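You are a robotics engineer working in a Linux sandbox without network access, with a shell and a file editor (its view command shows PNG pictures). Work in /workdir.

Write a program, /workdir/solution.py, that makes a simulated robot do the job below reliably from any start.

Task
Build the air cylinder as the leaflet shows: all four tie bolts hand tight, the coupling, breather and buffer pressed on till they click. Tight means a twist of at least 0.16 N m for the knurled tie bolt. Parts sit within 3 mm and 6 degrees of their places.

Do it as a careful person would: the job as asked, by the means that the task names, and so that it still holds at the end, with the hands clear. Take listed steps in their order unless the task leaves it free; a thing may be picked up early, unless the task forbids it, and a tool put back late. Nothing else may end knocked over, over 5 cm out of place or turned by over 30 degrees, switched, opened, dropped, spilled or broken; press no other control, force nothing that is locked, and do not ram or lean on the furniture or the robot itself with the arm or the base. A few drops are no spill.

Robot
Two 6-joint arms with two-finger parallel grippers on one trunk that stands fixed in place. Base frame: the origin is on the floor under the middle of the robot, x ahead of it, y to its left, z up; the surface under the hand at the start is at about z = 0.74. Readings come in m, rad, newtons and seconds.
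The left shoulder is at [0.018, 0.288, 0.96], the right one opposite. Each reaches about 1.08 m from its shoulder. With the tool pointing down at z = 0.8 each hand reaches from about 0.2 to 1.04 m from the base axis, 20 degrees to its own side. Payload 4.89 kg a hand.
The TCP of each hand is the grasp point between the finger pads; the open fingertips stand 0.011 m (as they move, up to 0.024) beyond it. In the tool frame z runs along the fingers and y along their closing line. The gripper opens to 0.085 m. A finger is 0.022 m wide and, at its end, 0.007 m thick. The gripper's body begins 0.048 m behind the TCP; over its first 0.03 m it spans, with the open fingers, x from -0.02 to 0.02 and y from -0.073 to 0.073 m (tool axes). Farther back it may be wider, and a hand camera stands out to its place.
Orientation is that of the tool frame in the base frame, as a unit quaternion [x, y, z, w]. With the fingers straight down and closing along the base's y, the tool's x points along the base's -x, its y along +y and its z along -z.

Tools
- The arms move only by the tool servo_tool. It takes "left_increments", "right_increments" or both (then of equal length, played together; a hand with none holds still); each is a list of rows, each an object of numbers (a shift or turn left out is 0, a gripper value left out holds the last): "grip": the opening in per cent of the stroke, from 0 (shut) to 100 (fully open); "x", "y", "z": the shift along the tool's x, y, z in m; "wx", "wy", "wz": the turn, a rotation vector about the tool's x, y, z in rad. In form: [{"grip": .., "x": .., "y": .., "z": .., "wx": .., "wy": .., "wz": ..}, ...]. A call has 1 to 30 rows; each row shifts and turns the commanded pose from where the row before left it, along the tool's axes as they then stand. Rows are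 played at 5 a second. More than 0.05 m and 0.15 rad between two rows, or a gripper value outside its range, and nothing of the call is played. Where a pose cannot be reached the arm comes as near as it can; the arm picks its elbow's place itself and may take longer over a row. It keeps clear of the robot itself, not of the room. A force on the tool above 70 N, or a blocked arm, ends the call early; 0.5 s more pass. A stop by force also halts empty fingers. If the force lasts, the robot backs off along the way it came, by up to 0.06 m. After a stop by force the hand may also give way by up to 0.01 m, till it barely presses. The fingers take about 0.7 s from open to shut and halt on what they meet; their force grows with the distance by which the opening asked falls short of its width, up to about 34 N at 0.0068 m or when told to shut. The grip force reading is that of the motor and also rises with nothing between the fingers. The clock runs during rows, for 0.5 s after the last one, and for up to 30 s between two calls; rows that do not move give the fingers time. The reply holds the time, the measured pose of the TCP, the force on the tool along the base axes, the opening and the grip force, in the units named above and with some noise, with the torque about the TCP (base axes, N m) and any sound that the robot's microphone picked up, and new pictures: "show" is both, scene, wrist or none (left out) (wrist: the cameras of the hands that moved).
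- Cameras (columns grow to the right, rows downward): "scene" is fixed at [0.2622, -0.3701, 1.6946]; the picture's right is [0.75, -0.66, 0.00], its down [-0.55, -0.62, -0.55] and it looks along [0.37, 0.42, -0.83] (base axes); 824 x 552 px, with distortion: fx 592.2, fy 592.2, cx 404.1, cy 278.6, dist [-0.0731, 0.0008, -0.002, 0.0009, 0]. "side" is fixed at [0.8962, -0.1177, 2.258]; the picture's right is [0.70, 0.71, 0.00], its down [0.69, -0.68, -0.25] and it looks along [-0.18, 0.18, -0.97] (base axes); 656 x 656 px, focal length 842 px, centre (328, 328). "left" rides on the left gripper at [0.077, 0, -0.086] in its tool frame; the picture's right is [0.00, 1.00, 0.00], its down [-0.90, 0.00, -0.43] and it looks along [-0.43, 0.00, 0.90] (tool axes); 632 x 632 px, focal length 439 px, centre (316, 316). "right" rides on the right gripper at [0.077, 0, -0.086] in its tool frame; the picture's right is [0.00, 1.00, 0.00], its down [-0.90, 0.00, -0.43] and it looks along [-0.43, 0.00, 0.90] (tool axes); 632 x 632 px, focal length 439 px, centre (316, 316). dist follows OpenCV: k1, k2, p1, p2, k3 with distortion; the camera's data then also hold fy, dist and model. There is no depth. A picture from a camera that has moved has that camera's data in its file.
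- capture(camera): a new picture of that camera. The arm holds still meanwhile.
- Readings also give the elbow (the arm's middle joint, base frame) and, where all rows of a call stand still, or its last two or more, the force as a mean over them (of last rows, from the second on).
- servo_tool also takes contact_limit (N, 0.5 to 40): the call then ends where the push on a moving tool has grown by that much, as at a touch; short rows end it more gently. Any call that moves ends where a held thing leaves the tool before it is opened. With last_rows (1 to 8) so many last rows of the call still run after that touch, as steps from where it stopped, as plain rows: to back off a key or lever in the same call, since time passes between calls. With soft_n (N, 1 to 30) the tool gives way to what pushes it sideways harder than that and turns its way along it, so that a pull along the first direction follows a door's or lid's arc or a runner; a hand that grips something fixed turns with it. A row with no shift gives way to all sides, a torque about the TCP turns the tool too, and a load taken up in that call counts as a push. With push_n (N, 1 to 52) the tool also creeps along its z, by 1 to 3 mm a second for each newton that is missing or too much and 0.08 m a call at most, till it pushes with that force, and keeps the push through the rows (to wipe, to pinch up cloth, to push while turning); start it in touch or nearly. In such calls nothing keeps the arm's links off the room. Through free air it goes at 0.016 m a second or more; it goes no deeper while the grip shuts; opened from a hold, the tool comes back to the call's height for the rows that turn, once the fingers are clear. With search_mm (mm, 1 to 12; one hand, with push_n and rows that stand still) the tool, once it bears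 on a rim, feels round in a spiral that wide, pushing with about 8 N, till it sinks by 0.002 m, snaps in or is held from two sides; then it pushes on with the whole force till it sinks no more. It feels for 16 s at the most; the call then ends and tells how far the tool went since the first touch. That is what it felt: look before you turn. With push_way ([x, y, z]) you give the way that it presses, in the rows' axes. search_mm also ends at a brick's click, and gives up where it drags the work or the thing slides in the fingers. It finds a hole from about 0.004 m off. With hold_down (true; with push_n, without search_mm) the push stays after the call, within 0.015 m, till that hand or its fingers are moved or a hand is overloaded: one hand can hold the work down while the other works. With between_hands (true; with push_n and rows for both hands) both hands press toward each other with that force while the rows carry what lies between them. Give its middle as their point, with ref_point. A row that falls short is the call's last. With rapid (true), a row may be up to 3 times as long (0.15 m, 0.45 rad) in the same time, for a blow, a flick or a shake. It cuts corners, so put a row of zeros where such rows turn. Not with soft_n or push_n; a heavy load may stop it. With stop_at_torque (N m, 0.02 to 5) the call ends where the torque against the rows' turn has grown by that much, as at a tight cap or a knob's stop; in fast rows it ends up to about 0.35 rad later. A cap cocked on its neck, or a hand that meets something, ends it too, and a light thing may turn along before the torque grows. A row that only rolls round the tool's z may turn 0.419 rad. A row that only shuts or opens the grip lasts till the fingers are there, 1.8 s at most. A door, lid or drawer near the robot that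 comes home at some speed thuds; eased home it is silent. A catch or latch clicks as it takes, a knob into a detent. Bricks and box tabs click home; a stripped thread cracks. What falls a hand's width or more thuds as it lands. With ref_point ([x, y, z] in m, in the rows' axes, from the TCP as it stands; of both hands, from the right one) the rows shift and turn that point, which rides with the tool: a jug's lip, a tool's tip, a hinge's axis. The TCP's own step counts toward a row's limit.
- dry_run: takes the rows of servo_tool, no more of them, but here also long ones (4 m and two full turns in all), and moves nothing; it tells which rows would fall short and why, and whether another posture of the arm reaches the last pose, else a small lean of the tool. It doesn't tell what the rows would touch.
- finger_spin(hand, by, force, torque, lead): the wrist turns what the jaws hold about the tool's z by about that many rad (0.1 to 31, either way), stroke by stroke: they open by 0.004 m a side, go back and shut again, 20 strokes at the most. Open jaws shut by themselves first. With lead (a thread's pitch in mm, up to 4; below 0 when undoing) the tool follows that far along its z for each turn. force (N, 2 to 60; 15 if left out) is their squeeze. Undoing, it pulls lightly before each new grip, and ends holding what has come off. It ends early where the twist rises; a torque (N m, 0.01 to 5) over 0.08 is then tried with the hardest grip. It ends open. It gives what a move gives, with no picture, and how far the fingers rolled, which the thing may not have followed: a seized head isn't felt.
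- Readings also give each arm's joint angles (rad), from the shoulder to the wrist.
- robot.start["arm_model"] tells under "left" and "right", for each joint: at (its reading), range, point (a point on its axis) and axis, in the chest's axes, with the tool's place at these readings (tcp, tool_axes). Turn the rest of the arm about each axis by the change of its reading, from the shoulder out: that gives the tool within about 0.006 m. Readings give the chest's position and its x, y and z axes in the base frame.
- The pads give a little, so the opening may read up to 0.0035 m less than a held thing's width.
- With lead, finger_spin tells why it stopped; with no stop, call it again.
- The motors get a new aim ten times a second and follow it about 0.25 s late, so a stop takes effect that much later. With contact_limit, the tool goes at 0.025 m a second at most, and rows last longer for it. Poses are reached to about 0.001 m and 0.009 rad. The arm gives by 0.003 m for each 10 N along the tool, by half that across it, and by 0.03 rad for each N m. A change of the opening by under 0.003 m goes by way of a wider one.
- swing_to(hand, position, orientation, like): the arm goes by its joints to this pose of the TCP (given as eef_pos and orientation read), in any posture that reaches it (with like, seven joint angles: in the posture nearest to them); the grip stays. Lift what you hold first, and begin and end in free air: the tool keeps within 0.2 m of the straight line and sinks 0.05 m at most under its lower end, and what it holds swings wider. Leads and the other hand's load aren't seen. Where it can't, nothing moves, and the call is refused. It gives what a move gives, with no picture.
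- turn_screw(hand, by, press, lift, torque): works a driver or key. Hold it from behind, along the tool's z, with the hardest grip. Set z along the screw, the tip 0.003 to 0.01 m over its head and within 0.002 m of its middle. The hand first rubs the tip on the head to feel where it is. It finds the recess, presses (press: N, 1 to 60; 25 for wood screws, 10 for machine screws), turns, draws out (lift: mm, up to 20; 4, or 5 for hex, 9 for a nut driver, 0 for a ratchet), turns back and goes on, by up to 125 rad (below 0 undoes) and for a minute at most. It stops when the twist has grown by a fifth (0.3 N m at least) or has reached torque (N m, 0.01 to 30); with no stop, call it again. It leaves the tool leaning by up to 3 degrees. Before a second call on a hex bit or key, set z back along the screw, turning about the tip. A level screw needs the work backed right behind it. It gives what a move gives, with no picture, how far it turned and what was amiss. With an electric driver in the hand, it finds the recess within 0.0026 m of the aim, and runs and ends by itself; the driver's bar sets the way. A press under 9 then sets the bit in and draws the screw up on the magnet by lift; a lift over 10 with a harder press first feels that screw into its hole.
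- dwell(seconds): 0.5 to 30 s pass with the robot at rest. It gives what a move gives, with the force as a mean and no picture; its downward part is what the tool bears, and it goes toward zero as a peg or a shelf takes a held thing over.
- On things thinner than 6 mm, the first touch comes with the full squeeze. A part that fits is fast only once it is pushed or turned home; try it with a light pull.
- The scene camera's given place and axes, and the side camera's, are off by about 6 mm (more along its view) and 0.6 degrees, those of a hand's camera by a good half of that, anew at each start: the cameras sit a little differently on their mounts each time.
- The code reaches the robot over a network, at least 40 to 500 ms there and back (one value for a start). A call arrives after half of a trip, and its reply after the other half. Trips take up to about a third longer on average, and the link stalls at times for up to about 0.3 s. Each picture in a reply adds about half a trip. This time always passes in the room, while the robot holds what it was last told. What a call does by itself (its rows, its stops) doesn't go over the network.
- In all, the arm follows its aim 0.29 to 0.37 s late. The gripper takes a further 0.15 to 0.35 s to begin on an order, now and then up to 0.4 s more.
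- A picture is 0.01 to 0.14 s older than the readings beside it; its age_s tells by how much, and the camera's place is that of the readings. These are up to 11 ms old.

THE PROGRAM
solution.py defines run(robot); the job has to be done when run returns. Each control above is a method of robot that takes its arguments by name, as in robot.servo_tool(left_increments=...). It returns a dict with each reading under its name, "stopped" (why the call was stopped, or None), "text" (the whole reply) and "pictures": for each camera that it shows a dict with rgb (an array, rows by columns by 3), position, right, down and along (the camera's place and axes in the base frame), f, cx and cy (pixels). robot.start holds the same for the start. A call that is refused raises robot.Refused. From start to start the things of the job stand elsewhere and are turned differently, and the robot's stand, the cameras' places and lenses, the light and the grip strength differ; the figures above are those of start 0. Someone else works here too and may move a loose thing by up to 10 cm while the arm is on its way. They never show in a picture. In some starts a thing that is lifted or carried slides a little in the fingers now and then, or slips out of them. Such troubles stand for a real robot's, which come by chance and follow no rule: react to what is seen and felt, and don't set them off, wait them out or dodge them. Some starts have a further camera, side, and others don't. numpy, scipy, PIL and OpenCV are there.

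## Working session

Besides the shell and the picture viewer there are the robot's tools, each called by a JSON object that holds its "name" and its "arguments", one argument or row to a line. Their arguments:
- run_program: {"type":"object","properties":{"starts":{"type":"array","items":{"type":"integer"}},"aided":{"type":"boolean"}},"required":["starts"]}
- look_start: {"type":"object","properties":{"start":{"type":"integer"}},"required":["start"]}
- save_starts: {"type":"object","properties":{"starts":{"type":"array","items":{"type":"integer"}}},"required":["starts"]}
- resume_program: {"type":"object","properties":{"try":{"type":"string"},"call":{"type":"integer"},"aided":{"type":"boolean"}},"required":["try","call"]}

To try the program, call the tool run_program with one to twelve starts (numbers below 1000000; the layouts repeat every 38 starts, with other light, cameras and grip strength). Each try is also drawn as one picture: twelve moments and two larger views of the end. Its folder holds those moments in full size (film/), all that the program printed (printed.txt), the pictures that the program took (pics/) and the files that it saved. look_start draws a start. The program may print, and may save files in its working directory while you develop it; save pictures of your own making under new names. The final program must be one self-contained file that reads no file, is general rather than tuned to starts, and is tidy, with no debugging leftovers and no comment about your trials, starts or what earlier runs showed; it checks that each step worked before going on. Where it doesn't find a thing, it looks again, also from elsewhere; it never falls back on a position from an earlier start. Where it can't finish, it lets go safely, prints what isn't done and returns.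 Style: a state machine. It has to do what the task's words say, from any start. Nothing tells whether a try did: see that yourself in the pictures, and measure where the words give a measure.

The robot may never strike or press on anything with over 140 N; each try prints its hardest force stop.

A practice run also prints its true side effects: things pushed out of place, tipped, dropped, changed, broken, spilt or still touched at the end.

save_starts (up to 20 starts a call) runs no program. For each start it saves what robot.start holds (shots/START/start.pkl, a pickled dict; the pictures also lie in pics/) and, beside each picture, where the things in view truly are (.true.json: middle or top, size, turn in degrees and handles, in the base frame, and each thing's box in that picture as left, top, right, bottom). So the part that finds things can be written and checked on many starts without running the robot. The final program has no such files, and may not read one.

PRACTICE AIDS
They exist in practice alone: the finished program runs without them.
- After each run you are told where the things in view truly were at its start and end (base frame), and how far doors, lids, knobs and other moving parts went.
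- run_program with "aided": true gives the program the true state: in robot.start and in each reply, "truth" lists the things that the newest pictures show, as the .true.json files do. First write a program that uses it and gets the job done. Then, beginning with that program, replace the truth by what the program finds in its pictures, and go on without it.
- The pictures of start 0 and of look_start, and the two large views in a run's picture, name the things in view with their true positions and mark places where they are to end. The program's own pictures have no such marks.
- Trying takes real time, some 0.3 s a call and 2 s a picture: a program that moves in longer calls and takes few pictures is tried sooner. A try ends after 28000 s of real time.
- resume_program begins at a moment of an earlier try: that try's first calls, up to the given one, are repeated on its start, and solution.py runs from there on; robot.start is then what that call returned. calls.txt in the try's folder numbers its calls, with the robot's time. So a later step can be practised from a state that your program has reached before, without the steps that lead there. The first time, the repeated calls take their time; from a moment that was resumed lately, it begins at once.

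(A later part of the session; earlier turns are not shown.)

```bash
cd /workdir && cat src/c_vision.py
```

```text
# ---------------------------------------------------------------- seeing

FAINTNESS = {'spring': 1.5, 'piston': 1.2}      # evens out the scores of things with weak outlines


def camera_frame(picture):
    axes = Rotation.from_matrix(np.array([picture['right'], picture['down'], picture['along']]).T)
    return frame(1000 * np.array(picture['position']), axes.as_matrix())


def balanced(rgb):
    """The picture divided by the colour and the smooth shading of the table top in it."""
    image = cv2.GaussianBlur(rgb.astype(np.float32), (0, 0), 0.6) + 1
    small = cv2.resize(image, (79, 79), interpolation=cv2.INTER_AREA)
    light = small.mean(axis=2)
    bright = light > 0.68 * np.percentile(light[:60], 95)
    tint = small / light[..., None]
    white = np.median(tint[bright], axis=0)
    table = (bright & (np.abs(tint - white).max(axis=2) < 0.06)).astype(np.float32) + 1e-3
    for _ in range(3):
        shading = cv2.GaussianBlur(light * table, (0, 0), 9) / cv2.GaussianBlur(table, (0, 0), 9)
        shading = np.maximum(shading, 0.75 * np.median(light[bright]))
        table = np.where(light > 0.95 * shading, table, np.float32(1e-3))
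    return image / (cv2.resize(shading, image.shape[1::-1])[..., None] * white)


def likeness(colours, paint):
    """How well each colour of an image fits a paint, from 0 to 1."""
    hue, saturation, value = np.moveaxis(cv2.cvtColor(colours, cv2.COLOR_RGB2HSV), 2, 0)
    hues, saturations, values = PAINTS[paint]
    misses = ((np.abs(wrap(hue - sum(hues) / 2)) - (hues[1] - hues[0]) / 2) / 5,
              np.maximum(saturations[0] - saturation, saturation - saturations[1]) / 0.07,
              np.maximum(values[0] - value, value - values[1]) / 0.06)
    return np.exp(-sum(np.maximum(miss, 0) ** 2 for miss in misses))


@dataclass
class Edges:
    """Points of a thing's outline, each with the edges that the picture has across it."""

    points: np.ndarray
    pixels: np.ndarray
    normals: np.ndarray
    pulls: np.ndarray       # pixels along the normal for each mm that the point moves
    weights: np.ndarray
    offsets: np.ndarray     # pixels along the normal to each edge
    strengths: np.ndarray

    @staticmethod
    def join(parts):
        return Edges(*map(np.concatenate, zip(*(vars(part).values() for part in parts))))

    def closeness(self, shifts, tolerance):
        return self.strengths / (1 + ((self.offsets - shifts[..., None]) / np.float32(tolerance)) ** 2) ** 2

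    def matches(self, shifts, tolerance):
        """For each shifted point, the offset of its best edge and how good that is."""
        closeness = self.closeness(shifts, tolerance)
        return self.offsets[np.arange(len(closeness)), closeness.argmax(axis=1)], closeness.max(axis=1) * self.weights


class View:
    """A picture of a hand's camera, with the hands as they stood."""

    def __init__(self, picture, arm, arms):
        self.arm = arm
        self.tool = frame(arm.frame[:3, 3], (camera_frame(picture) @ inv(arm.nominal_mount))[:3, :3])
        self.focal, self.centre = picture['f'], np.array([picture['cx'], picture['cy']]) - 0.5
        self.image = balanced(picture['rgb'])
        self.size = np.array(self.image.shape[1::-1])
        self.layers = {}
        self.hands = [hand_thing(each.frame, each.gap) for each in arms]

    @property
    def frame(self):
        return self.tool @ self.arm.mount

    def project(self, points):
        local = apply(inv(self.frame), points)
        return self.focal * local[..., :2] / np.maximum(local[..., 2:], 1) + self.centre

    def inside(self, pixels, margin=4):
        return ((pixels > margin) & (pixels < self.size - 1 - margin)).all(axis=-1)

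    def scale(self, point):
        """Pixels per mm at a point."""
        return self.focal / max(apply(inv(self.frame), point)[2], 50)

    def cast(self, pixels, things, above=-np.inf):
        """For each pixel the number of the solid seen there above a height, counting through things and hands; else -1."""
        camera = self.frame
        rays = np.column_stack([(pixels - self.centre) / self.focal, np.ones(len(pixels))]) @ camera[:3, :3].T
        rays /= norm(rays, axis=1, keepdims=True)
        distances = [(camera[2, 3] - above) / np.maximum(-rays[:, 2], 1e-3)]
        for thing in (*things, *self.hands):
            origin, local = apply(inv(thing.frame), camera[:3, 3]), rays @ thing.frame[:3, :3]
            distances += [solid.hit(origin, local) for solid in thing.solids]
        return np.argmin(distances, axis=0) - 1

    def uncovered(self, things, height):
        """A mask of the pixels where neither the hands nor these things hide a level plane."""
        grid = np.moveaxis(np.mgrid[1.5:self.size[1]:4, 1.5:self.size[0]:4][::-1], 0, 2)
        free = (self.cast(grid.reshape(-1, 2), things, height) < 0).reshape(grid.shape[:2]).astype(np.float32)
        return cv2.resize(cv2.erode(free, np.ones((3, 3))), tuple(self.size))

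    def layer(self, thing):
        """The image in which a thing stands out: for the spring, fine stripes are filled in with red."""
        if thing.solids[0].paint != 'coil':
            return self.image
        width = 2 * int(np.clip(2.2 * self.scale(thing.middle), 2, 9)) + 1
        if width not in self.layers:
            disc, grey = cv2.getStructuringElement(cv2.MORPH_ELLIPSE, (width, width)), self.image[..., 1].copy()
            light, dark = (cv2.morphologyEx(grey, way, disc) for way in (cv2.MORPH_CLOSE, cv2.MORPH_OPEN))
            self.layers[width] = cv2.GaussianBlur(cv2.merge([light, dark, dark]), (0, 0), width / 8)
        return self.layers[width]

    def outline(self, thing):
        """Points round each solid as seen from here, their outward normals, and the solids' numbers."""
        points, normals, owners = [], [], []
        for number, solid in enumerate(thing.solids):
            corners = apply(thing.frame, solid.corners)
            flat = self.project(corners)
            first = cv2.convexHull(flat.astype(np.float32), returnPoints=False)[:, 0]
            second = np.roll(first, -1)
            sides = flat[second] - flat[first]
            lengths = norm(sides, axis=1) + 1e-9
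            ends = np.cumsum(lengths)
            along = np.arange(0, ends[-1], max(2.5, ends[-1] / 90))
            side = np.searchsorted(ends, along)
            share = ((ends[side] - along) / lengths[side])[:, None]
            points.append(share * corners[first[side]] + (1 - share) * corners[second[side]])
            normals.append(sides[side, ::-1] * (1, -1) / lengths[side, None])
            owners.append(np.full(len(side), number))
        return map(np.concatenate, (points, normals, owners))

    def trace(self, thing, others, reach):
        """The visible outline of a thing with the edges within some pixels of it, or None."""
        points, normals, owners = self.outline(thing)
        pixels = self.project(points)
        if not self.inside(pixels).any():
            return None
        paints = np.array([s.paint for each in (thing, *others, *self.hands) for s in each.solids] + ['none'])
        inner, outer = np.split(self.cast(np.vstack([pixels - 0.8 * normals, pixels + 2 * normals]), [thing, *others]), 2)
        seen = self.inside(pixels) & (inner == owners) & (outer != owners)
        if seen.sum() < 6:
            return None
        points, pixels, normals = points[seen], pixels[seen], normals[seen]
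        inner, outer = paints[inner[seen]], paints[outer[seen]]
        offsets, strengths = find_edges(self.layer(thing), pixels, normals, inner, inner != outer, reach)
        local = apply(inv(self.frame), points)
        pulls = np.column_stack([normals * self.focal, -(normals * (pixels - self.centre)).sum(axis=1)]) / local[:, 2:]
        weights = np.where((inner == outer) | (inner == 'any'), 0.5, 1.0)
        return Edges(points, pixels, normals, pulls @ self.frame[:3, :3].T, weights, offsets, strengths)

    def filling(self, thing, others):
        """How well the pixels that should show a thing have its colours."""
        flat = self.project(thing.corners)
        lines = np.linspace(np.clip(flat.min(axis=0), 0, self.size - 1), np.clip(flat.max(axis=0), 0, self.size - 1), 22)
        pixels = np.dstack(np.meshgrid(*lines.T)).reshape(-1, 2).round().astype(int)
        shown = self.cast(pixels, [thing, *others])
        colours = self.layer(thing)[pixels[:, 1], pixels[:, 0]][None]
        return np.concatenate([likeness(colours, solid.paint)[0, shown == number]
                               for number, solid in enumerate(thing.solids) if solid.paint != 'any'])


def find_edges(image, pixels, normals, paints, bordered, reach):
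    """The four best edges along each normal. An edge is good if it is sharp and a paint ends at it."""
    steps = np.arange(-np.ceil(reach) - 2, np.ceil(reach) + 2.1, 0.5)
    lines = pixels[:, None] + steps[:, None] * normals[:, None]
    beside = (normals[:, ::-1] * (1, -1))[:, None]
    colours = sum(cv2.remap(image, (lines + k * beside).astype(np.float32), None, cv2.INTER_CUBIC,
                            borderMode=cv2.BORDER_REPLICATE) for k in (-1, 0, 1)).clip(0) / 3
    tones = np.sqrt(colours + 0.3)
    slope = norm(tones[:, 2:] - tones[:, :-2], axis=2)
    before, here, after = slope[:, 2:-4], slope[:, 3:-3], slope[:, 4:-2]
    like = np.ones(colours.shape[:2], np.float32)
    for paint in set(paints) - {'any'}:
        like[paints == paint] = likeness(colours[paints == paint], paint)
    ending = 1 - 0.55 * like[:, 8:] * (bordered & (paints != 'any'))[:, None]
    strength = ((here >= before) & (here > after)) * here ** 2 / (here ** 2 + 0.025 ** 2)
    strength = strength * (0.25 + 0.75 * like[:, :-8]) * ending
    offset = steps[4:-4] + (0.25 * (before - after) / np.minimum(before - 2 * here + after, -1e-6)).clip(-1, 1)
    best = np.argsort(-strength, axis=1)[:, :4]
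    return (np.take_along_axis(values, best, axis=1).astype(np.float32) for values in (offset, strength))


def trace_all(thing, views, others, reach_mm):
    traces = [view.trace(thing, others, min(3 + reach_mm * view.scale(thing.middle), 45)) for view in views]
    traces = [trace for trace in traces if trace]
    return Edges.join(traces) if traces else None


def filling(thing, views, others):
    shares = np.concatenate([view.filling(thing, others) for view in views] + [[0]])
    return shares.mean()


def best_step(edges, effect, taken, widths):
    """The step that puts an outline on its edges: a narrowing random search, then least squares.

    Steps count in standard deviations; effect holds the pixels that each one moves each point.
    """
    random = np.random.default_rng(0)
    trials = np.zeros((1, effect.shape[1]))
    typical = np.sqrt((effect ** 2).sum(axis=1).mean())
    for width in widths:
        scatter = width * random.normal(size=(400, effect.shape[1]))
        trials = np.vstack([trials, trials[random.integers(len(trials), size=400)] + scatter])
        closeness = edges.closeness((trials @ effect.T).astype(np.float32), max(1.5, 0.5 * width * typical))
        merit = closeness.max(axis=2) @ edges.weights - 0.5 * ((trials + taken) ** 2).sum(axis=1)
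        trials = trials[np.argsort(-merit)[:12]]
    step = trials[0]
    for _ in range(6):
        offsets, weights = edges.matches(effect @ step, 1.5)
        step = np.linalg.solve(effect.T * weights @ effect + np.eye(len(step)), effect.T @ (weights * offsets) - taken)
    return step


def fit(thing, views, others, spread, axes=None):
    """Moves a thing to where the views show it and tells how well they do, from 0 to 1.

    The spread is the doubt about its shift along and its turn about the axes of a frame.
    """
    spread = np.array(spread, float)
    axes = frame(thing.foot) if axes is None else axes
    others = [other for other in others if other is not thing]
    taken = np.zeros(6)
    corners = apply(inv(axes), thing.corners)
    doubt = np.hypot(spread[:3].max(), norm(np.cross(np.radians(spread[3:]), corners), axis=1).max())
    for reach, widths in ((2.2 * doubt, (1, 0.45, 0.2, 0.08)), (0.3 * doubt, (0.1,)), (0, ())):
        edges = trace_all(thing, views, others, reach)
        if edges is None:
            return 0.0
        pulls = edges.pulls @ axes[:3, :3]
        effect = np.hstack([pulls, np.radians(np.cross(apply(inv(axes), edges.points), pulls))]) * spread
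        step = best_step(edges, effect, taken, widths)
        taken += step
        moved = axes @ frame(*np.split(step * spread, 2))
        thing.frame = moved @ inv(axes) @ thing.frame
        axes = frame(moved[:3, 3], axes[:3, :3])
    support = edges.matches(effect @ step, 2.0)[1].sum() / (edges.weights.sum() + 4)
    return float(FAINTNESS.get(thing.kind, 1) * support * np.sqrt(filling(thing, views, others)))


def fit_either(thing, views, others, narrow, wide, axes):
    """Fits a thing within a narrow spread, unless it fits clearly better within a wide one."""
    others = [other for other in others if other is not thing]
    rival = Thing(thing.kind, thing.frame)
    if fit(rival, views, others, wide, axes) > 1.15 * fit(thing, views, others, narrow, axes):
        thing.frame = rival.frame


def turn_to_vent(head, views):
    """Gives the head that quarter turn with which its vent is seen best."""
    def support(place):
        edges = trace_all(Thing('vent', place), views, [], 0)
        return edges.matches(np.zeros(len(edges.points)), 2.5)[1].mean() if edges else 0

    head.frame = max((head.frame @ frame(turn=(0, 0, turn)) for turn in (0, 90, 180, 270)), key=support)


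class TopView:
    """The bench from above, as a grid that the views are drawn onto."""

    ORIGIN, CELL, CELLS = np.array([500.0, -900.0]), 2.0, (420, 900)

    @classmethod
    def average(cls, views, images, masks, height):
        """The mean of the images on a level plane, and how many of them show each cell."""
        plane = np.array([[cls.CELL, 0, cls.ORIGIN[0]], [0, cls.CELL, cls.ORIGIN[1]], [0, 0, height], [0, 0, 1]])
        total = np.zeros((*cls.CELLS[::-1], 2), np.float32)
        rows, columns = np.ogrid[:cls.CELLS[1], :cls.CELLS[0]]
        for view, image, mask in zip(views, images, masks):
            lens = np.array([[view.focal, 0, view.centre[0]], [0, view.focal, view.centre[1]], [0, 0, 1]])
            warp = lens @ (inv(view.frame) @ plane)[:3]
            depth = warp[2, 0] * columns + warp[2, 1] * rows + warp[2, 2]
            drawn = cv2.warpPerspective(np.dstack([image * mask, mask]), warp, cls.CELLS,
                                        flags=cv2.INTER_LINEAR | cv2.WARP_INVERSE_MAP)
            total += drawn * ((depth > 40) & (depth < 650))[..., None]
        return total[..., 0] / (total[..., 1] + 0.3), total[..., 1]

    @classmethod
    def footprint(cls, solid, place):
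        """A filter that answers to a patch of a solid's shape with nothing like it beyond its shadow."""
        flat = ((solid.corners - solid.middle) @ place[:3, :3].T)[:, :2] / cls.CELL
        half = int(np.abs(flat).max()) + 14
        beside = np.ones((2 * half + 1, 2 * half + 1), np.uint8)
        cv2.fillConvexPoly(beside, cv2.convexHull((flat + half).round().astype(np.int32)), 0)
        away = cls.CELL * cv2.distanceTransform(beside, cv2.DIST_L2, 5)
        shadow = 13 if solid.paint == 'steel' else 0
        patch, border = away == 0, (away > shadow) & (away <= shadow + 10)
        return patch / patch.sum() - 0.7 * border / border.sum()


def guesses(kind, rests, views, others, area, count):
    """The spots at which a thing's main colour shows in its shape, each as the rests there, best first."""
    solid = SHAPES[kind][0]
    height = apply(rests[0], solid.middle)[2]
    maps = [likeness(view.layer(Thing(kind, frame(apply(view.frame, (0, 0, view.frame[2, 3] - height))))), solid.paint)
            for view in views]
    top = TopView.average(views, maps, [view.uncovered(others, height) for view in views], height)[0]
    low, high = (np.clip((corner - TopView.ORIGIN) / TopView.CELL, 0, TopView.CELLS).astype(int) for corner in area)
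    top = np.pad(top, 80)[low[1]:high[1] + 160, low[0]:high[0] + 160]
    answers = np.array([cv2.filter2D(top, -1, TopView.footprint(solid, rest))[80:-80, 80:-80] for rest in rests])
    best = answers.max(axis=0)
    found, least = [], max(0.06, 0.35 * best.max())
    for _ in range(count):
        _, value, _, cell = cv2.minMaxLoc(best)
        if value < least:
            break
        cv2.circle(best, cell, int(solid.radius / TopView.CELL) + 3, 0, -1)
        spot = TopView.ORIGIN + TopView.CELL * (low + cell)
        found.append([frame((*spot - apply(rests[index], solid.middle)[:2], 0)) @ rests[index]
                      for index in np.argsort(-answers[:, cell[1], cell[0]])])
    return found


def calibrate(base, views, others):
    """Finds how the hand cameras sit on their mounts, together with the base's place, from views of it."""
    arms = list(dict.fromkeys(view.arm for view in views))
    start = base.frame

    def sightings(view, thing):
        edges = view.trace(thing, others, 3)
        if edges is None:
            return []
        offsets, weights = edges.matches(np.zeros(len(edges.points)), 2.0)
        targets = edges.pixels + edges.normals * offsets[:, None]
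        return [(view, apply(inv(thing.frame), edges.points), targets, edges.normals * np.sqrt(weights)[:, None])]

    def misses(values):
        base.frame = start @ frame((*values[:2], 0), (0, 0, values[2]))
        for arm, error in zip(arms, values[3:].reshape(-1, 2, 3)):
            arm.mount = arm.nominal_mount @ frame(*error)
        return np.concatenate([((view.project(apply(base.frame, points)) - targets) * normals).sum(axis=1)
                               for view, points, targets, normals in seen] + [0.1 * values[3:]])

    seen = []
    for view in views:
        single = Thing('base', start)
        if fit(single, [view], others, (5, 5, 5, 0.4, 0.4, 1.5)) > 0.3:
            seen += sightings(view, single)
    values = np.zeros(3 + 6 * len(arms))
    for _ in range(3):
        values = least_squares(misses, values, loss='soft_l1', f_scale=0.3).x
        misses(values)
        seen = [sighting for view in views for sighting in sightings(view, base)]
    return min(fit(base, [view for view in views if view.arm is arm], others, np.zeros(6)) for arm in arms)
```

```bash
cd /workdir && cat src/d_arm.py
```

```text
# ---------------------------------------------------------------- arms

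def box_distance(place, boxes, points):
    """The distance, up to 40 mm, of some boxes from the nearest point, and their height over the table."""
    points = apply(inv(place), points)
    near = ((points > boxes.min(axis=(0, 1)) - 40) & (points < boxes.max(axis=(0, 1)) + 40)).all(axis=1)
    lowest = (boxes * place[2, :3]).min(axis=1).sum(axis=1).min() + place[2, 3]
    gaps = np.maximum(boxes[:, 0] - points[near, None], points[near, None] - boxes[:, 1]).max(axis=2)
    return gaps.min(initial=40), lowest - TABLE


class Arm:
    """One arm: its readings, its commanded pose and its moves."""

    UPPER, FORE, SIDESTEP, WRIST, HAND = 425.0, 392.0, 134.0, 100.0, 242.0
    JOINT = 70.0
    MM_PER_DEGREE = 5.3
    EASING = (10, 4, 2, 1, 1, 0.5, 0.5)

    def __init__(self, robot, side):
        self.robot, self.side = robot, side
        self.sign = 1 if side == 'left' else -1
        start = robot.start
        joint = np.array(start['arm_model'][side]['point'][0]) @ np.array(start['chest axes'])
        self.shoulder = 1000 * (joint + start['chest position'])
        self.side_room = abs(self.shoulder[1]) + 50
        self.aim = np.zeros(6)
        self.clicked = False
        self.read(start)
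        self.aim = self.pose.copy()
        self.nominal_mount = inv(self.frame) @ camera_frame(start['pictures'][side])
        self.mount = self.nominal_mount.copy()
        self.held = None
        self.in_hand = np.eye(4)

    def read(self, reply):
        turn = Rotation.from_quat(reply[f'{self.side}_orientation']).as_matrix()
        self.frame = frame(1000 * np.array(reply[f'{self.side}_eef_pos']), turn)
        self.pose = tool_pose(self.frame, self.aim[3])
        self.gap = 1000 * reply[f'{self.side}_finger_gap']
        self.force = np.array(reply.get(f'{self.side}_mean force', reply[f'{self.side}_wrist_force']))
        self.twist = -reply[f'{self.side}_wrist_torque'][2]
        self.clicked |= any(sound in str(reply.get('heard')) for sound in ('snap', 'click'))

    def posture(self, poses):
        """For each pose, the wrist's three joints from the hand back, the shoulder's pan and the hand's roll."""
        frames = tool_frame(poses)
        along, ahead = frames[..., :3, 2], -frames[..., :3, 0]
        wrist = frames[..., :3, 3] - self.HAND * along
        radius = np.maximum(norm((wrist - self.shoulder)[..., :2], axis=-1), self.SIDESTEP)
        pan = np.radians(bearing(wrist - self.shoulder)) + self.sign * np.arcsin(self.SIDESTEP / radius)
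        across = np.stack([-np.sin(pan), np.cos(pan), 0 * pan], axis=-1)
        link = np.cross(along, across)
        link /= norm(link, axis=-1, keepdims=True)
        roll = np.arctan2((np.cross(ahead, link) * along).sum(axis=-1), (ahead * link).sum(axis=-1))
        bend = wrist - self.WRIST * link
        return (wrist, bend, bend + self.sign * self.SIDESTEP * across), np.degrees(pan), np.degrees(roll)

    def reaches(self, poses, spare=3.0):
        """Tells for each pose whether the arm gets there, with its wrist in range and not far off the table's side."""
        (wrist, _, forearm_end), pan, roll = self.posture(poses)
        return ((norm(forearm_end - self.shoulder, axis=-1) < self.UPPER + self.FORE - 2 - spare)
                & (norm((wrist - self.shoulder)[..., :2], axis=-1) > 330) & (np.abs(poses[..., 4]) < 70)
                & (np.abs(roll) < 170 - spare) & (np.abs(poses[..., 3] - pan - roll) < 90)
                & (self.sign * forearm_end[..., 1] < self.side_room - spare))

    def clearance(self, pose, gap, obstacles, loaded=False):
        """How far the hand, the wrist and, if loaded, the held thing stay from some points and from the table."""
        tool = tool_frame(pose)
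        rooms = [box_distance(tool, hand_boxes(gap), obstacles)]
        if loaded:
            corners = Thing(self.held.kind, np.eye(4)).corners
            rooms.append(box_distance(tool @ self.in_hand, np.array([[corners.min(0), corners.max(0)]]), obstacles))
        for joint in self.posture(pose)[0]:
            high = obstacles[obstacles[:, 2] > joint[2] - 100]
            rooms.append((norm(high - joint, axis=1).min(initial=200) - self.JOINT, joint[2] - self.JOINT - TABLE))
        return np.min(rooms, axis=0)

    def servo(self, rows, **options):
        reply = self.robot.servo_tool(**{f'{self.side}_increments': rows}, **options)
        self.read(reply)
        return reply

    @classmethod
    def between(cls, waypoints, step, ease=False):
        """Poses along a path, about a step apart and closer together at the end if eased."""
        poses = [waypoints[0]]
        turns = [pose for pose, after in zip(waypoints[1:-1], waypoints[2:])
                 if min(norm(pose - waypoints[0]), norm(after - pose)) > 0.01]
        waypoints = [waypoints[0], *turns, waypoints[-1]]
        for index, (start, end) in enumerate(zip(waypoints, waypoints[1:]), 2):
            length = max(norm((end - start)[:3]), cls.MM_PER_DEGREE * norm((end - start)[3:]), 1e-6)
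            tail = [s for s in cls.EASING if s < step] if ease and index == len(waypoints) else []
            while sum(tail) >= length:
                tail.pop(0)
            count = int(np.ceil((length - sum(tail)) / step))
            steps = [(length - sum(tail)) / count] * count + tail
            poses += [start + (end - start) * done / length for done in np.cumsum(steps)]
        return np.array(poses)

    def play(self, poses, **options):
        """Goes through poses that begin with the commanded one. False if the move ended early."""
        frames = tool_frame(poses)
        moves = inv(frames[:-1]) @ frames[1:]
        values = np.hstack([moves[:, :3, 3] / 1000, Rotation.from_matrix(moves[:, :3, :3]).as_rotvec()])
        rows = [dict(zip(('x', 'y', 'z', 'wx', 'wy', 'wz'), row)) for row in values.round(7).tolist()]
        for chunk in np.array_split(np.arange(len(rows)), -(-len(rows) // 30)):
            reply = self.servo([rows[i] for i in chunk], **options)
            self.aim = poses[chunk[-1] + 1].copy()
            if reply['stopped'] or 'out of reach' in reply['text'] or norm((self.pose - self.aim)[:3]) > 15:
                passed = np.arange(chunk[0], chunk[-1] + 2)
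                miss = norm((frames[passed] - self.frame) * (100, 100, 100, 1), axis=(1, 2))
                self.pose = tool_pose(self.frame, poses[passed[miss.argmin()], 3])
                self.aim = self.pose.copy()
                return False
            self.pose = tool_pose(self.frame, self.aim[3])
        return True

    def move(self, *waypoints, step=40.0, ease=True, **options):
        """Goes along straight lines. The commanded pose is kept in step with the measured one."""
        poses = self.between([self.aim, *map(np.array, waypoints)], step, ease)
        arrived = self.play(poses, **options)
        if ease and len(poses) > 10 and norm(self.force) < 3.5:
            self.aim += 0.5 * (self.pose - self.aim)
        return arrived

    def settle(self, pose):
        """Goes to a nearby pose and trims what error is left."""
        self.move(pose, step=10)
        for _ in range(3):
            if norm((self.pose - pose)[:2]) < 0.35:
                break
            self.aim += 0.7 * (self.pose - self.aim)
            self.move(pose, step=1, ease=False)

    def grip(self, gap):
        self.servo([{'grip': float(np.clip(100 * gap / STROKE, 0, 100))}, {}, {}])

    def take(self, part, height):
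        """Notes a part as held at a height over its foot: the pads centre it and square it to the closing line."""
        local, flat = inv(self.frame) @ part.frame, np.array([1, 0, 1])
        turn = aligning(local[:3, 2], local[:3, 2] * flat) @ local[:3, :3]
        self.held, self.in_hand = part, frame(apply(local, (0, 0, height)) * flat, turn) @ frame((0, 0, -height))
        self.clicked = False

    def check_hold(self):
        """Keeps a held thing's place up to date, and raises if it is no longer between the fingers."""
        part = self.held
        if part:
            part.frame = self.frame @ self.in_hand
            if self.gap < 3:
                self.held = None
                raise Slip(f'the {part.kind} slipped out of the fingers')

    def pose_for(self, place, like):
        """The pose, like a given one, that holds the part at a place. Only the head's turn about its axis matters."""
        turn = (tool_frame(like) @ self.in_hand)[:3, :3]
        turn = place[:3, :3] if self.held.kind == 'head' else aligning(turn[:, 2], place[:3, 2]) @ turn
        return tool_pose(frame(place[:3, 3], turn) @ inv(self.in_hand), like[3])

    def lower(self, pose, force=5):
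        """Goes down to a pose until something resists. Tells by how much the hand stayed above it."""
        self.move(pose, step=3.5, ease=False, contact_limit=force)
        self.check_hold()
        return self.pose[2] - pose[2]

    def rise(self, height, step=8.0):
        self.move(raised(self.aim, max(height, 0)), step=step, ease=False)
        self.check_hold()

    def push_to_click(self):
        """Presses straight down, harder each time, till a click has been heard."""
        for force in (8, 13, 18, 24):
            if not self.clicked:
                self.servo([{}] * 8, push_n=force, push_way=(-self.frame[2, :3]).tolist())
                self.aim = self.pose.copy()
```

```bash
cd /workdir && cat src/e_bench.py
```

```text
# ---------------------------------------------------------------- the bench

SEEN, SURE = 0.25, 0.4      # the scores of a fit from which a thing counts as seen, and as seen beyond doubt
HEADINGS = {'base': range(0, 360, 10), 'head': range(0, 360, 10), 'leaflet': range(-45, 46, 5),
            'board': range(-90, 90, 4), 'stand': range(-90, 90, 4)}
PERCHES = {'ring': ('board', 24), 'bolt': ('stand', 6)}     # the holders of parts, and how high they hold them
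FALLEN = {'coupling': 93, 'barrel': 90, 'piston': 99, 'tube': 90, 'spring': 90, 'bush': 72, 'bolt': 86,
          'breather': 92, 'buffer': 90}                     # the pitch at which a part lies on its side
HALO = np.array([(x, y, 0) for x in range(-100, 101, 20) for y in range(-100, 101, 20) if np.hypot(x, y) <= 100])


def resting(kind, pitch=0.0, heading=0.0, height=0.0):
    """The frame of a thing that rests at the origin, pitched over by an angle."""
    turn = frame(turn=(0, 0, heading)) @ frame(turn=(0, pitch, 0))
    lowest = Thing(kind, turn).corners[:, 2].min() if pitch else 0
    return frame((0, 0, TABLE + height - lowest)) @ turn


class Bench:
    """What is known to stand on the table, and looking and moving among it."""

    def __init__(self, robot):
        self.arms = Arm(robot, 'left'), Arm(robot, 'right')
        self.things = []
        self.area = np.array([[540.0, -500.0], [1250.0, 500.0]])

    def partner(self, arm):
        return self.arms[arm is self.arms[0]]

    def nearest_arm(self, point):
        return min(self.arms, key=lambda arm: norm(point - arm.shoulder))

    def look(self, arm):
        reply = arm.servo([{}], show='wrist')
        return View(reply['pictures'][arm.side], arm, self.arms)

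    def measure_table(self, views):
        """Finds how far the table top is seen to reach to the front and to the sides."""
        maps = [likeness(view.image, 'table') for view in views]
        top, count = TopView.average(views, maps, [view.uncovered([], TABLE) for view in views], TABLE)
        table = (top > 0.5) & (count > 0.5)
        column, row = ((np.array([850, 0]) - TopView.ORIGIN) / TopView.CELL).astype(int)
        rows = table[:, column - 110:column + 110].mean(axis=1) > 0.15
        columns = table[row - 180:row + 180].mean(axis=0) > 0.15
        rows[[0, -1]] = columns[0] = False
        self.area[:, 1] = TopView.CELL * np.array([-rows[row::-1].argmin(), rows[row:].argmin()])
        self.area[0, 0] = 850 - TopView.CELL * columns[column::-1].argmin()
        for arm, edge in zip(self.arms, self.area[::-1, 1]):
            arm.side_room = max(arm.side_room, abs(edge) + 35)

    @staticmethod
    def nearest_views(views, spot):
        near = [view for view in views if view.inside(view.project(spot), -30)]
        return sorted(near, key=lambda view: norm(view.frame[:3, 3] - spot))[:6]

    def follow(self, thing, views, doubt):
        """Moves a resting thing to where the views show it nearby, if they do. Tells how well they do."""
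        before, axes = thing.frame, frame(thing.middle, (0, 0, bearing(thing.frame[:3, 2])))
        if lying(before):
            spread = (doubt, doubt, 0.3, 0, 1, 100 * doubt / np.ptp(thing.corners @ before[:3, 2]))
        else:
            spread = (doubt, doubt, 0, 0, 0, min(doubt, 4) * (thing.kind in HEADINGS))
        score = fit(thing, self.nearest_views(views, thing.middle), self.things, spread, axes)
        if score < SEEN:
            thing.frame = before
        return score

    def gone(self, thing, view):
        """Tells whether a view that ought to show a thing plainly does not."""
        others = [other for other in self.things if other is not thing]
        return (view.inside(view.project(thing.corners), 20).all() and view.scale(thing.middle) > 0.9
                and len(view.filling(thing, others)) > 80
                and fit(Thing(thing.kind, thing.frame), [view], others, (2, 2, 0, 0, 0, 0)) < SEEN / 2)

    def search(self, kind, views, pitch=0.0, height=0.0, area=None, count=5):
        """Things of a kind that the views show resting in one way, apart from the known ones, as (score, thing)."""
        headings = HEADINGS.get(kind, range(0, 360, 6 if kind == 'bolt' else 15) if pitch % 180 else [0])
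        rests = [resting(kind, pitch, heading, height) for heading in headings]
        area = self.area if area is None else area
        if np.ptp(area, axis=0).max() < 300:
            views = self.nearest_views(views, np.append(area.mean(axis=0), TABLE + height))
        found = []
        for frames in guesses(kind, rests, views, self.things, area, count):
            things = [Thing(kind, place) for place in frames]
            if pitch % 180:
                near = self.nearest_views(views, things[0].middle)[:3]
                things.sort(key=lambda thing: -filling(thing, near, self.things))
            scores = [self.follow(thing, views, 3 + 0.12 * np.ptp(thing.solids[0].corners[:, 2])) for thing in things[:4]]
            found.append((max(scores), things[np.argmax(scores)]))
        return sorted((entry for entry in found if entry[0] > SEEN), key=lambda entry: -entry[0])

    def candidates(self, kind, views, thorough, area=None):
        """Things of a kind that the views show as they were laid out or, if thorough, also as they may have fallen."""
        area = self.area if area is None else area
        holder, perch = PERCHES.get(kind, (None, 0))
        ways = [(0, perch, area)]
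        if thorough and any(step.kind == kind for step in STEPS):
            levels = [(0, area)]
            for thing in self.things:
                for solid in thing.solids[:{'base': 2, 'board': 1, 'stand': 1}.get(thing.kind, 0)]:
                    corners = apply(thing.frame, solid.corners)
                    patch = np.array([corners.min(axis=0), corners.max(axis=0)])
                    levels.append((patch[1, 2] - TABLE, (patch[:, :2] + [[-15], [15]]).clip(*area)))
            pitches = {FALLEN[kind]} if kind == 'bolt' else {0, FALLEN.get(kind, 0)}
            ways += [(pitch, height, patch) for pitch in pitches for height, patch in levels
                     if (pitch, height) != (0, perch) and np.ptp(patch, axis=0).min() > 10]
        solid = [thing for thing in self.things if thing.kind != holder]
        found = [entry for pitch, height, patch in ways for entry in self.search(
            kind, views, pitch, height, patch, 6 if np.ptp(patch, axis=0).min() > 300 and kind not in HEADINGS else 2)]
        return [(score, thing) for score, thing in found
                if all(other.depth(thing.skin) < 3 and thing.depth(other.skin) < 3 for other in solid)]

    def obstacles(self, ignored, hand=None):
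        """Points on all things but one, and on an arm's open hand."""
        things = [thing for thing in self.things if thing is not ignored]
        return np.vstack([thing.skin for thing in things + ([hand_thing(hand.frame, STROKE)] if hand else [])])

    def route(self, arm, goal):
        """Waypoints up, across and down to a pose, high enough to clear loose things even if they were moved."""
        halos = [(*thing.middle[:2], thing.top) + HALO for thing in self.things
                 if thing is not arm.held and thing.kind in ('barrel', 'piston', 'spring') and thing.foot[2] < TABLE + 3]
        obstacles = np.vstack([self.obstacles(arm.held, self.partner(arm)), *halos])
        best, most = None, 3
        for level in np.arange(min(arm.aim[2], goal[2]), 1130, 15):
            ends = [raised(pose, max(0, level - pose[2])) for pose in (arm.aim, goal)]
            across = arm.between(ends, 75)
            for _ in range(40):
                beyond = ~arm.reaches(across, spare=1)
                inward = (400, arm.sign * 300) - across[beyond, :2]
                across[beyond, :2] += 5 * inward / norm(inward, axis=1, keepdims=True)
                if not beyond.any():
                    room = np.min([arm.clearance(pose, arm.gap, obstacles, arm.held) for pose in arm.between(across, 20)])
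                    if room > most:
                        best, most = [*across, goal], room
                    break
            if most > 16:
                break
        if best is None:
            raise Trouble(f'the {arm.side} arm has no clear way')
        return best

    def travel(self, arm, goal, ease=True):
        arrived = arm.move(*self.route(arm, np.array(goal, float)), step=26 if arm.held else 40, ease=ease)
        arm.check_hold()
        if not arrived:
            raise Trouble(f'the {arm.side} arm was stopped on its way')

    def park(self, arm):
        rest = np.array([500, arm.sign * 330, 1020, 0, 0, 0])
        if norm(arm.aim - rest) > 20:
            self.travel(arm, rest, ease=False)

    def park_all(self):
        for arm in sorted(self.arms, key=lambda each: -each.pose[2]):
            if not arm.held:
                self.park(arm)

    def view_poses(self, arm, target, azimuth, elevation, distance):
        """Clear poses from which an arm's camera sees a point, the nearest to the wish first."""
        changes = np.array(list(itertools.product(range(-70, 71, 10), range(-30, 31, 6), (-30, 0, 30, 70, 120, 200))))
        changes = changes[np.argsort(norm(changes / (14, 8, 45), axis=1), kind='stable')]
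        azimuths, elevations, distances = (changes + (azimuth, elevation, distance)).T
        sight = np.degrees(np.arccos(arm.mount[2, 2]))
        poses = np.zeros((len(changes), 6))
        poses[:, 3], poses[:, 4] = azimuths, 90 - sight - elevations
        cameras = tool_frame(poses) @ arm.mount
        eyes = target - cameras[:, :3, 2] * distances[:, None]
        poses[:, :3] = eyes - cameras[:, :3, 3]
        usable = arm.reaches(poses, spare=6) & (elevations > 14) & (elevations < 95)
        obstacles = self.obstacles(None, self.partner(arm))
        afar = obstacles[norm((obstacles - target)[:, :2], axis=1) > 70] - target
        for pose, eye in zip(poses[usable], eyes[usable]):
            line = eye - target
            nearest = np.outer((afar @ line / (line @ line)).clip(0, 1), line)
            if norm(afar - nearest, axis=1).min() > 14 and all(
                    arm.clearance(raised(pose, height), STROKE, obstacles).min() > 25 for height in (0, 60, 120, 180)):
                yield pose

    def look_at(self, arm, target, azimuth, elevation, distance):
        """Takes a picture of a point; the azimuth is that of the line of sight."""
        if arm.gap < STROKE - 5:
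            arm.grip(STROKE)
        pose = next(self.view_poses(arm, target, azimuth, elevation, distance), None)
        if pose is None:
            raise Trouble(f'the {arm.side} camera has no view')
        self.travel(arm, pose)
        return self.look(arm)


# ---------------------------------------------------------------- planning a grip

AZIMUTHS = np.arange(-210.0, 211.0, 10.0)
OPENING, RELEASE = 16.0, 4.0    # how much wider than a part the fingers open to take it and to let it go


class Grip:
    """A way to hold a part: the hand's tilt from the part's axis, and the fingertips' height over its foot.

    For a part on its side, the fingertips go no more than some room beyond its axis.
    """

    def __init__(self, step, tilt, hold, room=np.inf):
        self.width, self.tilt, self.hold = step.width, tilt, hold
        inset = min(0.35 * abs(tilt), 6, room / np.cos(np.radians(tilt)) - 11)
        self.crossing = np.sign(tilt) * inset
        self.height = hold + (11 - inset) * np.sin(np.radians(abs(tilt)))

    def poses(self, place, azimuths):
        """The hand's poses for the part at a place."""
        azimuths = np.asarray(azimuths, float)
        axis = place[:3, 2]
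        ahead = axis[0] * np.cos(np.radians(azimuths)) + axis[1] * np.sin(np.radians(azimuths))
        poses = np.zeros((*azimuths.shape, 6))
        poses[..., 3], poses[..., 4] = azimuths, wrap(self.tilt - np.degrees(np.arctan2(ahead, axis[2])))
        tips = tool_frame(poses)[..., :3, :3] @ (self.crossing, 0, fingertip(self.width))
        poses[..., :3] = apply(place, (0, 0, self.height)) - tips
        return poses

    def costs(self, arm, place, azimuths, rise, extra, obstacles):
        """How awkward it is to come down on a part at each azimuth; infinite where the hand can't."""
        poses = self.poses(place, azimuths)
        costs = np.full(len(poses), np.inf)
        for index in np.flatnonzero(arm.reaches(poses) & arm.reaches(raised(poses, rise))):
            pose, lowest = poses[index], lowest_tip(poses[index], self.width)
            near = obstacles[obstacles[:, 2] > lowest - 0.3]
            room, height = np.min([arm.clearance(raised(pose, up), self.width + extra, near) for up in (0, 25, 55)], axis=0)
            if room > 0.8 and min(height, lowest - TABLE) > 0.4:
                costs[index] = 60 / min(room, 15)
        return costs


@dataclass
class Transfer:
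    """A plan for taking a part to its seat, or to a spot on the table from where it can go on."""

    arm: Arm
    grip: Grip
    pick_azimuth: float
    place_azimuth: float
    goal: np.ndarray
    final: bool


def plan_transfer(bench, step, part, grips, place, final):
    """Chooses the arm, the grip and the azimuths for taking a part to a place; None if there are none."""
    def azimuths(at, offset=0):
        return bearing(at[:3, 2]) + np.arange(-360, 361, 180) if lying(at) else AZIMUTHS + offset

    obstacles = bench.obstacles(part)
    turn = wrap(bearing(place[:3, 0]) - bearing(part.frame[:3, 0])) if step.kind == 'head' else 0
    starts, ends = azimuths(part.frame, -turn % 10), azimuths(place)
    best, least = None, np.inf
    for grip, arm in itertools.product(grips, bench.arms):
        if abs(grip.tilt) > least:
            break
        goal = frame((0, 0, final * max(0, step.floor - grip.hold - step.seat))) @ place
        placing = grip.costs(arm, goal, ends, TABLE + step.gates[0][0] + 22 - goal[2, 3] if final else 65, RELEASE, obstacles)
        if np.isinf(placing).all():
            continue
        picking = grip.costs(arm, part.frame, starts, 65, OPENING, obstacles)
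        picking += 0.03 * np.abs(starts - bearing(part.foot - arm.shoulder)) + 0.01 * norm(part.foot - arm.shoulder)
        costs = abs(grip.tilt) + picking[:, None] + placing + 0.06 * np.abs(ends + arm.sign * 20)
        if step.kind == 'head':
            costs[np.abs(wrap(ends - starts[:, None] - turn)) > 1] = np.inf
        if costs.min() < least:
            pick, put = np.unravel_index(costs.argmin(), costs.shape)
            best, least = Transfer(arm, grip, starts[pick], ends[put], goal, final), costs.min()
    return best


def free_spots(bench, part):
    """A few roomy spots on the table, near a part and well within reach."""
    obstacles = cKDTree(bench.obstacles(part)[:, :2])
    spots = np.array(list(itertools.product(np.arange(bench.area[0, 0] + 70, 900, 15), range(-360, 361, 15))))
    merits = np.minimum(obstacles.query(spots)[0], 90) - 0.04 * norm(spots - part.middle[:2], axis=1) - 0.05 * np.abs(spots[:, 1])
    for _ in range(5):
        spot = spots[merits.argmax()]
        merits[norm(spots - spot, axis=1) < 70] = -np.inf
        yield frame((*spot, 0))


def possible_transfers(bench, step, part, seat):
    """Plans, or None for each that fails: straight to the seat, else stood on a free spot, else laid down anew."""
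    if lying(part.frame):
        room = apply(part.frame, (0, 0, step.waist + 8))[2] - part.corners[:, 2].min() - 1.5
        grips = [Grip(step, tilt, step.waist, room) for tilt in (30, 35, 40, 45, 50, 60)]
    else:
        hold = max(step.hold, 1.2) if part.foot[2] < TABLE + 22 else step.hold
        grips = [Grip(step, tilt, hold) for tilt in range(0, 56, 5)]
    if step.kind == 'bolt' or not lying(part.frame):
        yield plan_transfer(bench, step, part, grips, seat, True)
    spots = list(free_spots(bench, part))
    if step.kind != 'bolt':
        for spot, turn in itertools.product(spots, (0, 60, -60, 120, -120) if step.kind == 'head' else [0]):
            yield plan_transfer(bench, step, part, grips, spot @ resting(step.kind, 0, turn), False)
    if lying(part.frame):
        steep = [Grip(step, tilt, step.waist, room) for tilt in (70, -70)]
        for spot, heading in itertools.product(spots, (70, -70, 110, -110, 30, -30)):
            laid = Thing(step.kind, spot @ resting(step.kind, FALLEN[step.kind], heading))
            laid.frame = frame((*(spot[:2, 3] - laid.skin.mean(axis=0)[:2]), 0)) @ laid.frame
            onward = (seat, True) if step.kind == 'bolt' else (spot @ resting(step.kind), False)
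            if plan_transfer(bench, step, laid, grips, *onward):
                yield plan_transfer(bench, step, part, steep, laid.frame, False)


def plan_turning(bench, step, place):
    """The arm, the grip and the range of azimuths for turning a bolt in long strokes."""
    for tilt in range(0, 41, 4):
        grip = Grip(step, tilt, step.hold)
        arm = bench.nearest_arm(place[:3, 3])
        azimuths = AZIMUTHS + round(bearing(place[:3, 3] - arm.shoulder))
        fine = np.r_[False, arm.reaches(raised(grip.poses(place, azimuths), 25)), False]
        middle = len(fine) // 2
        last, first = middle + fine[middle:].argmin() - 2, middle - fine[middle::-1].argmin()
        if last - first >= 11:
            return arm, grip, azimuths[last], azimuths[first]
    raise Trouble('a tie bolt is out of reach')
```

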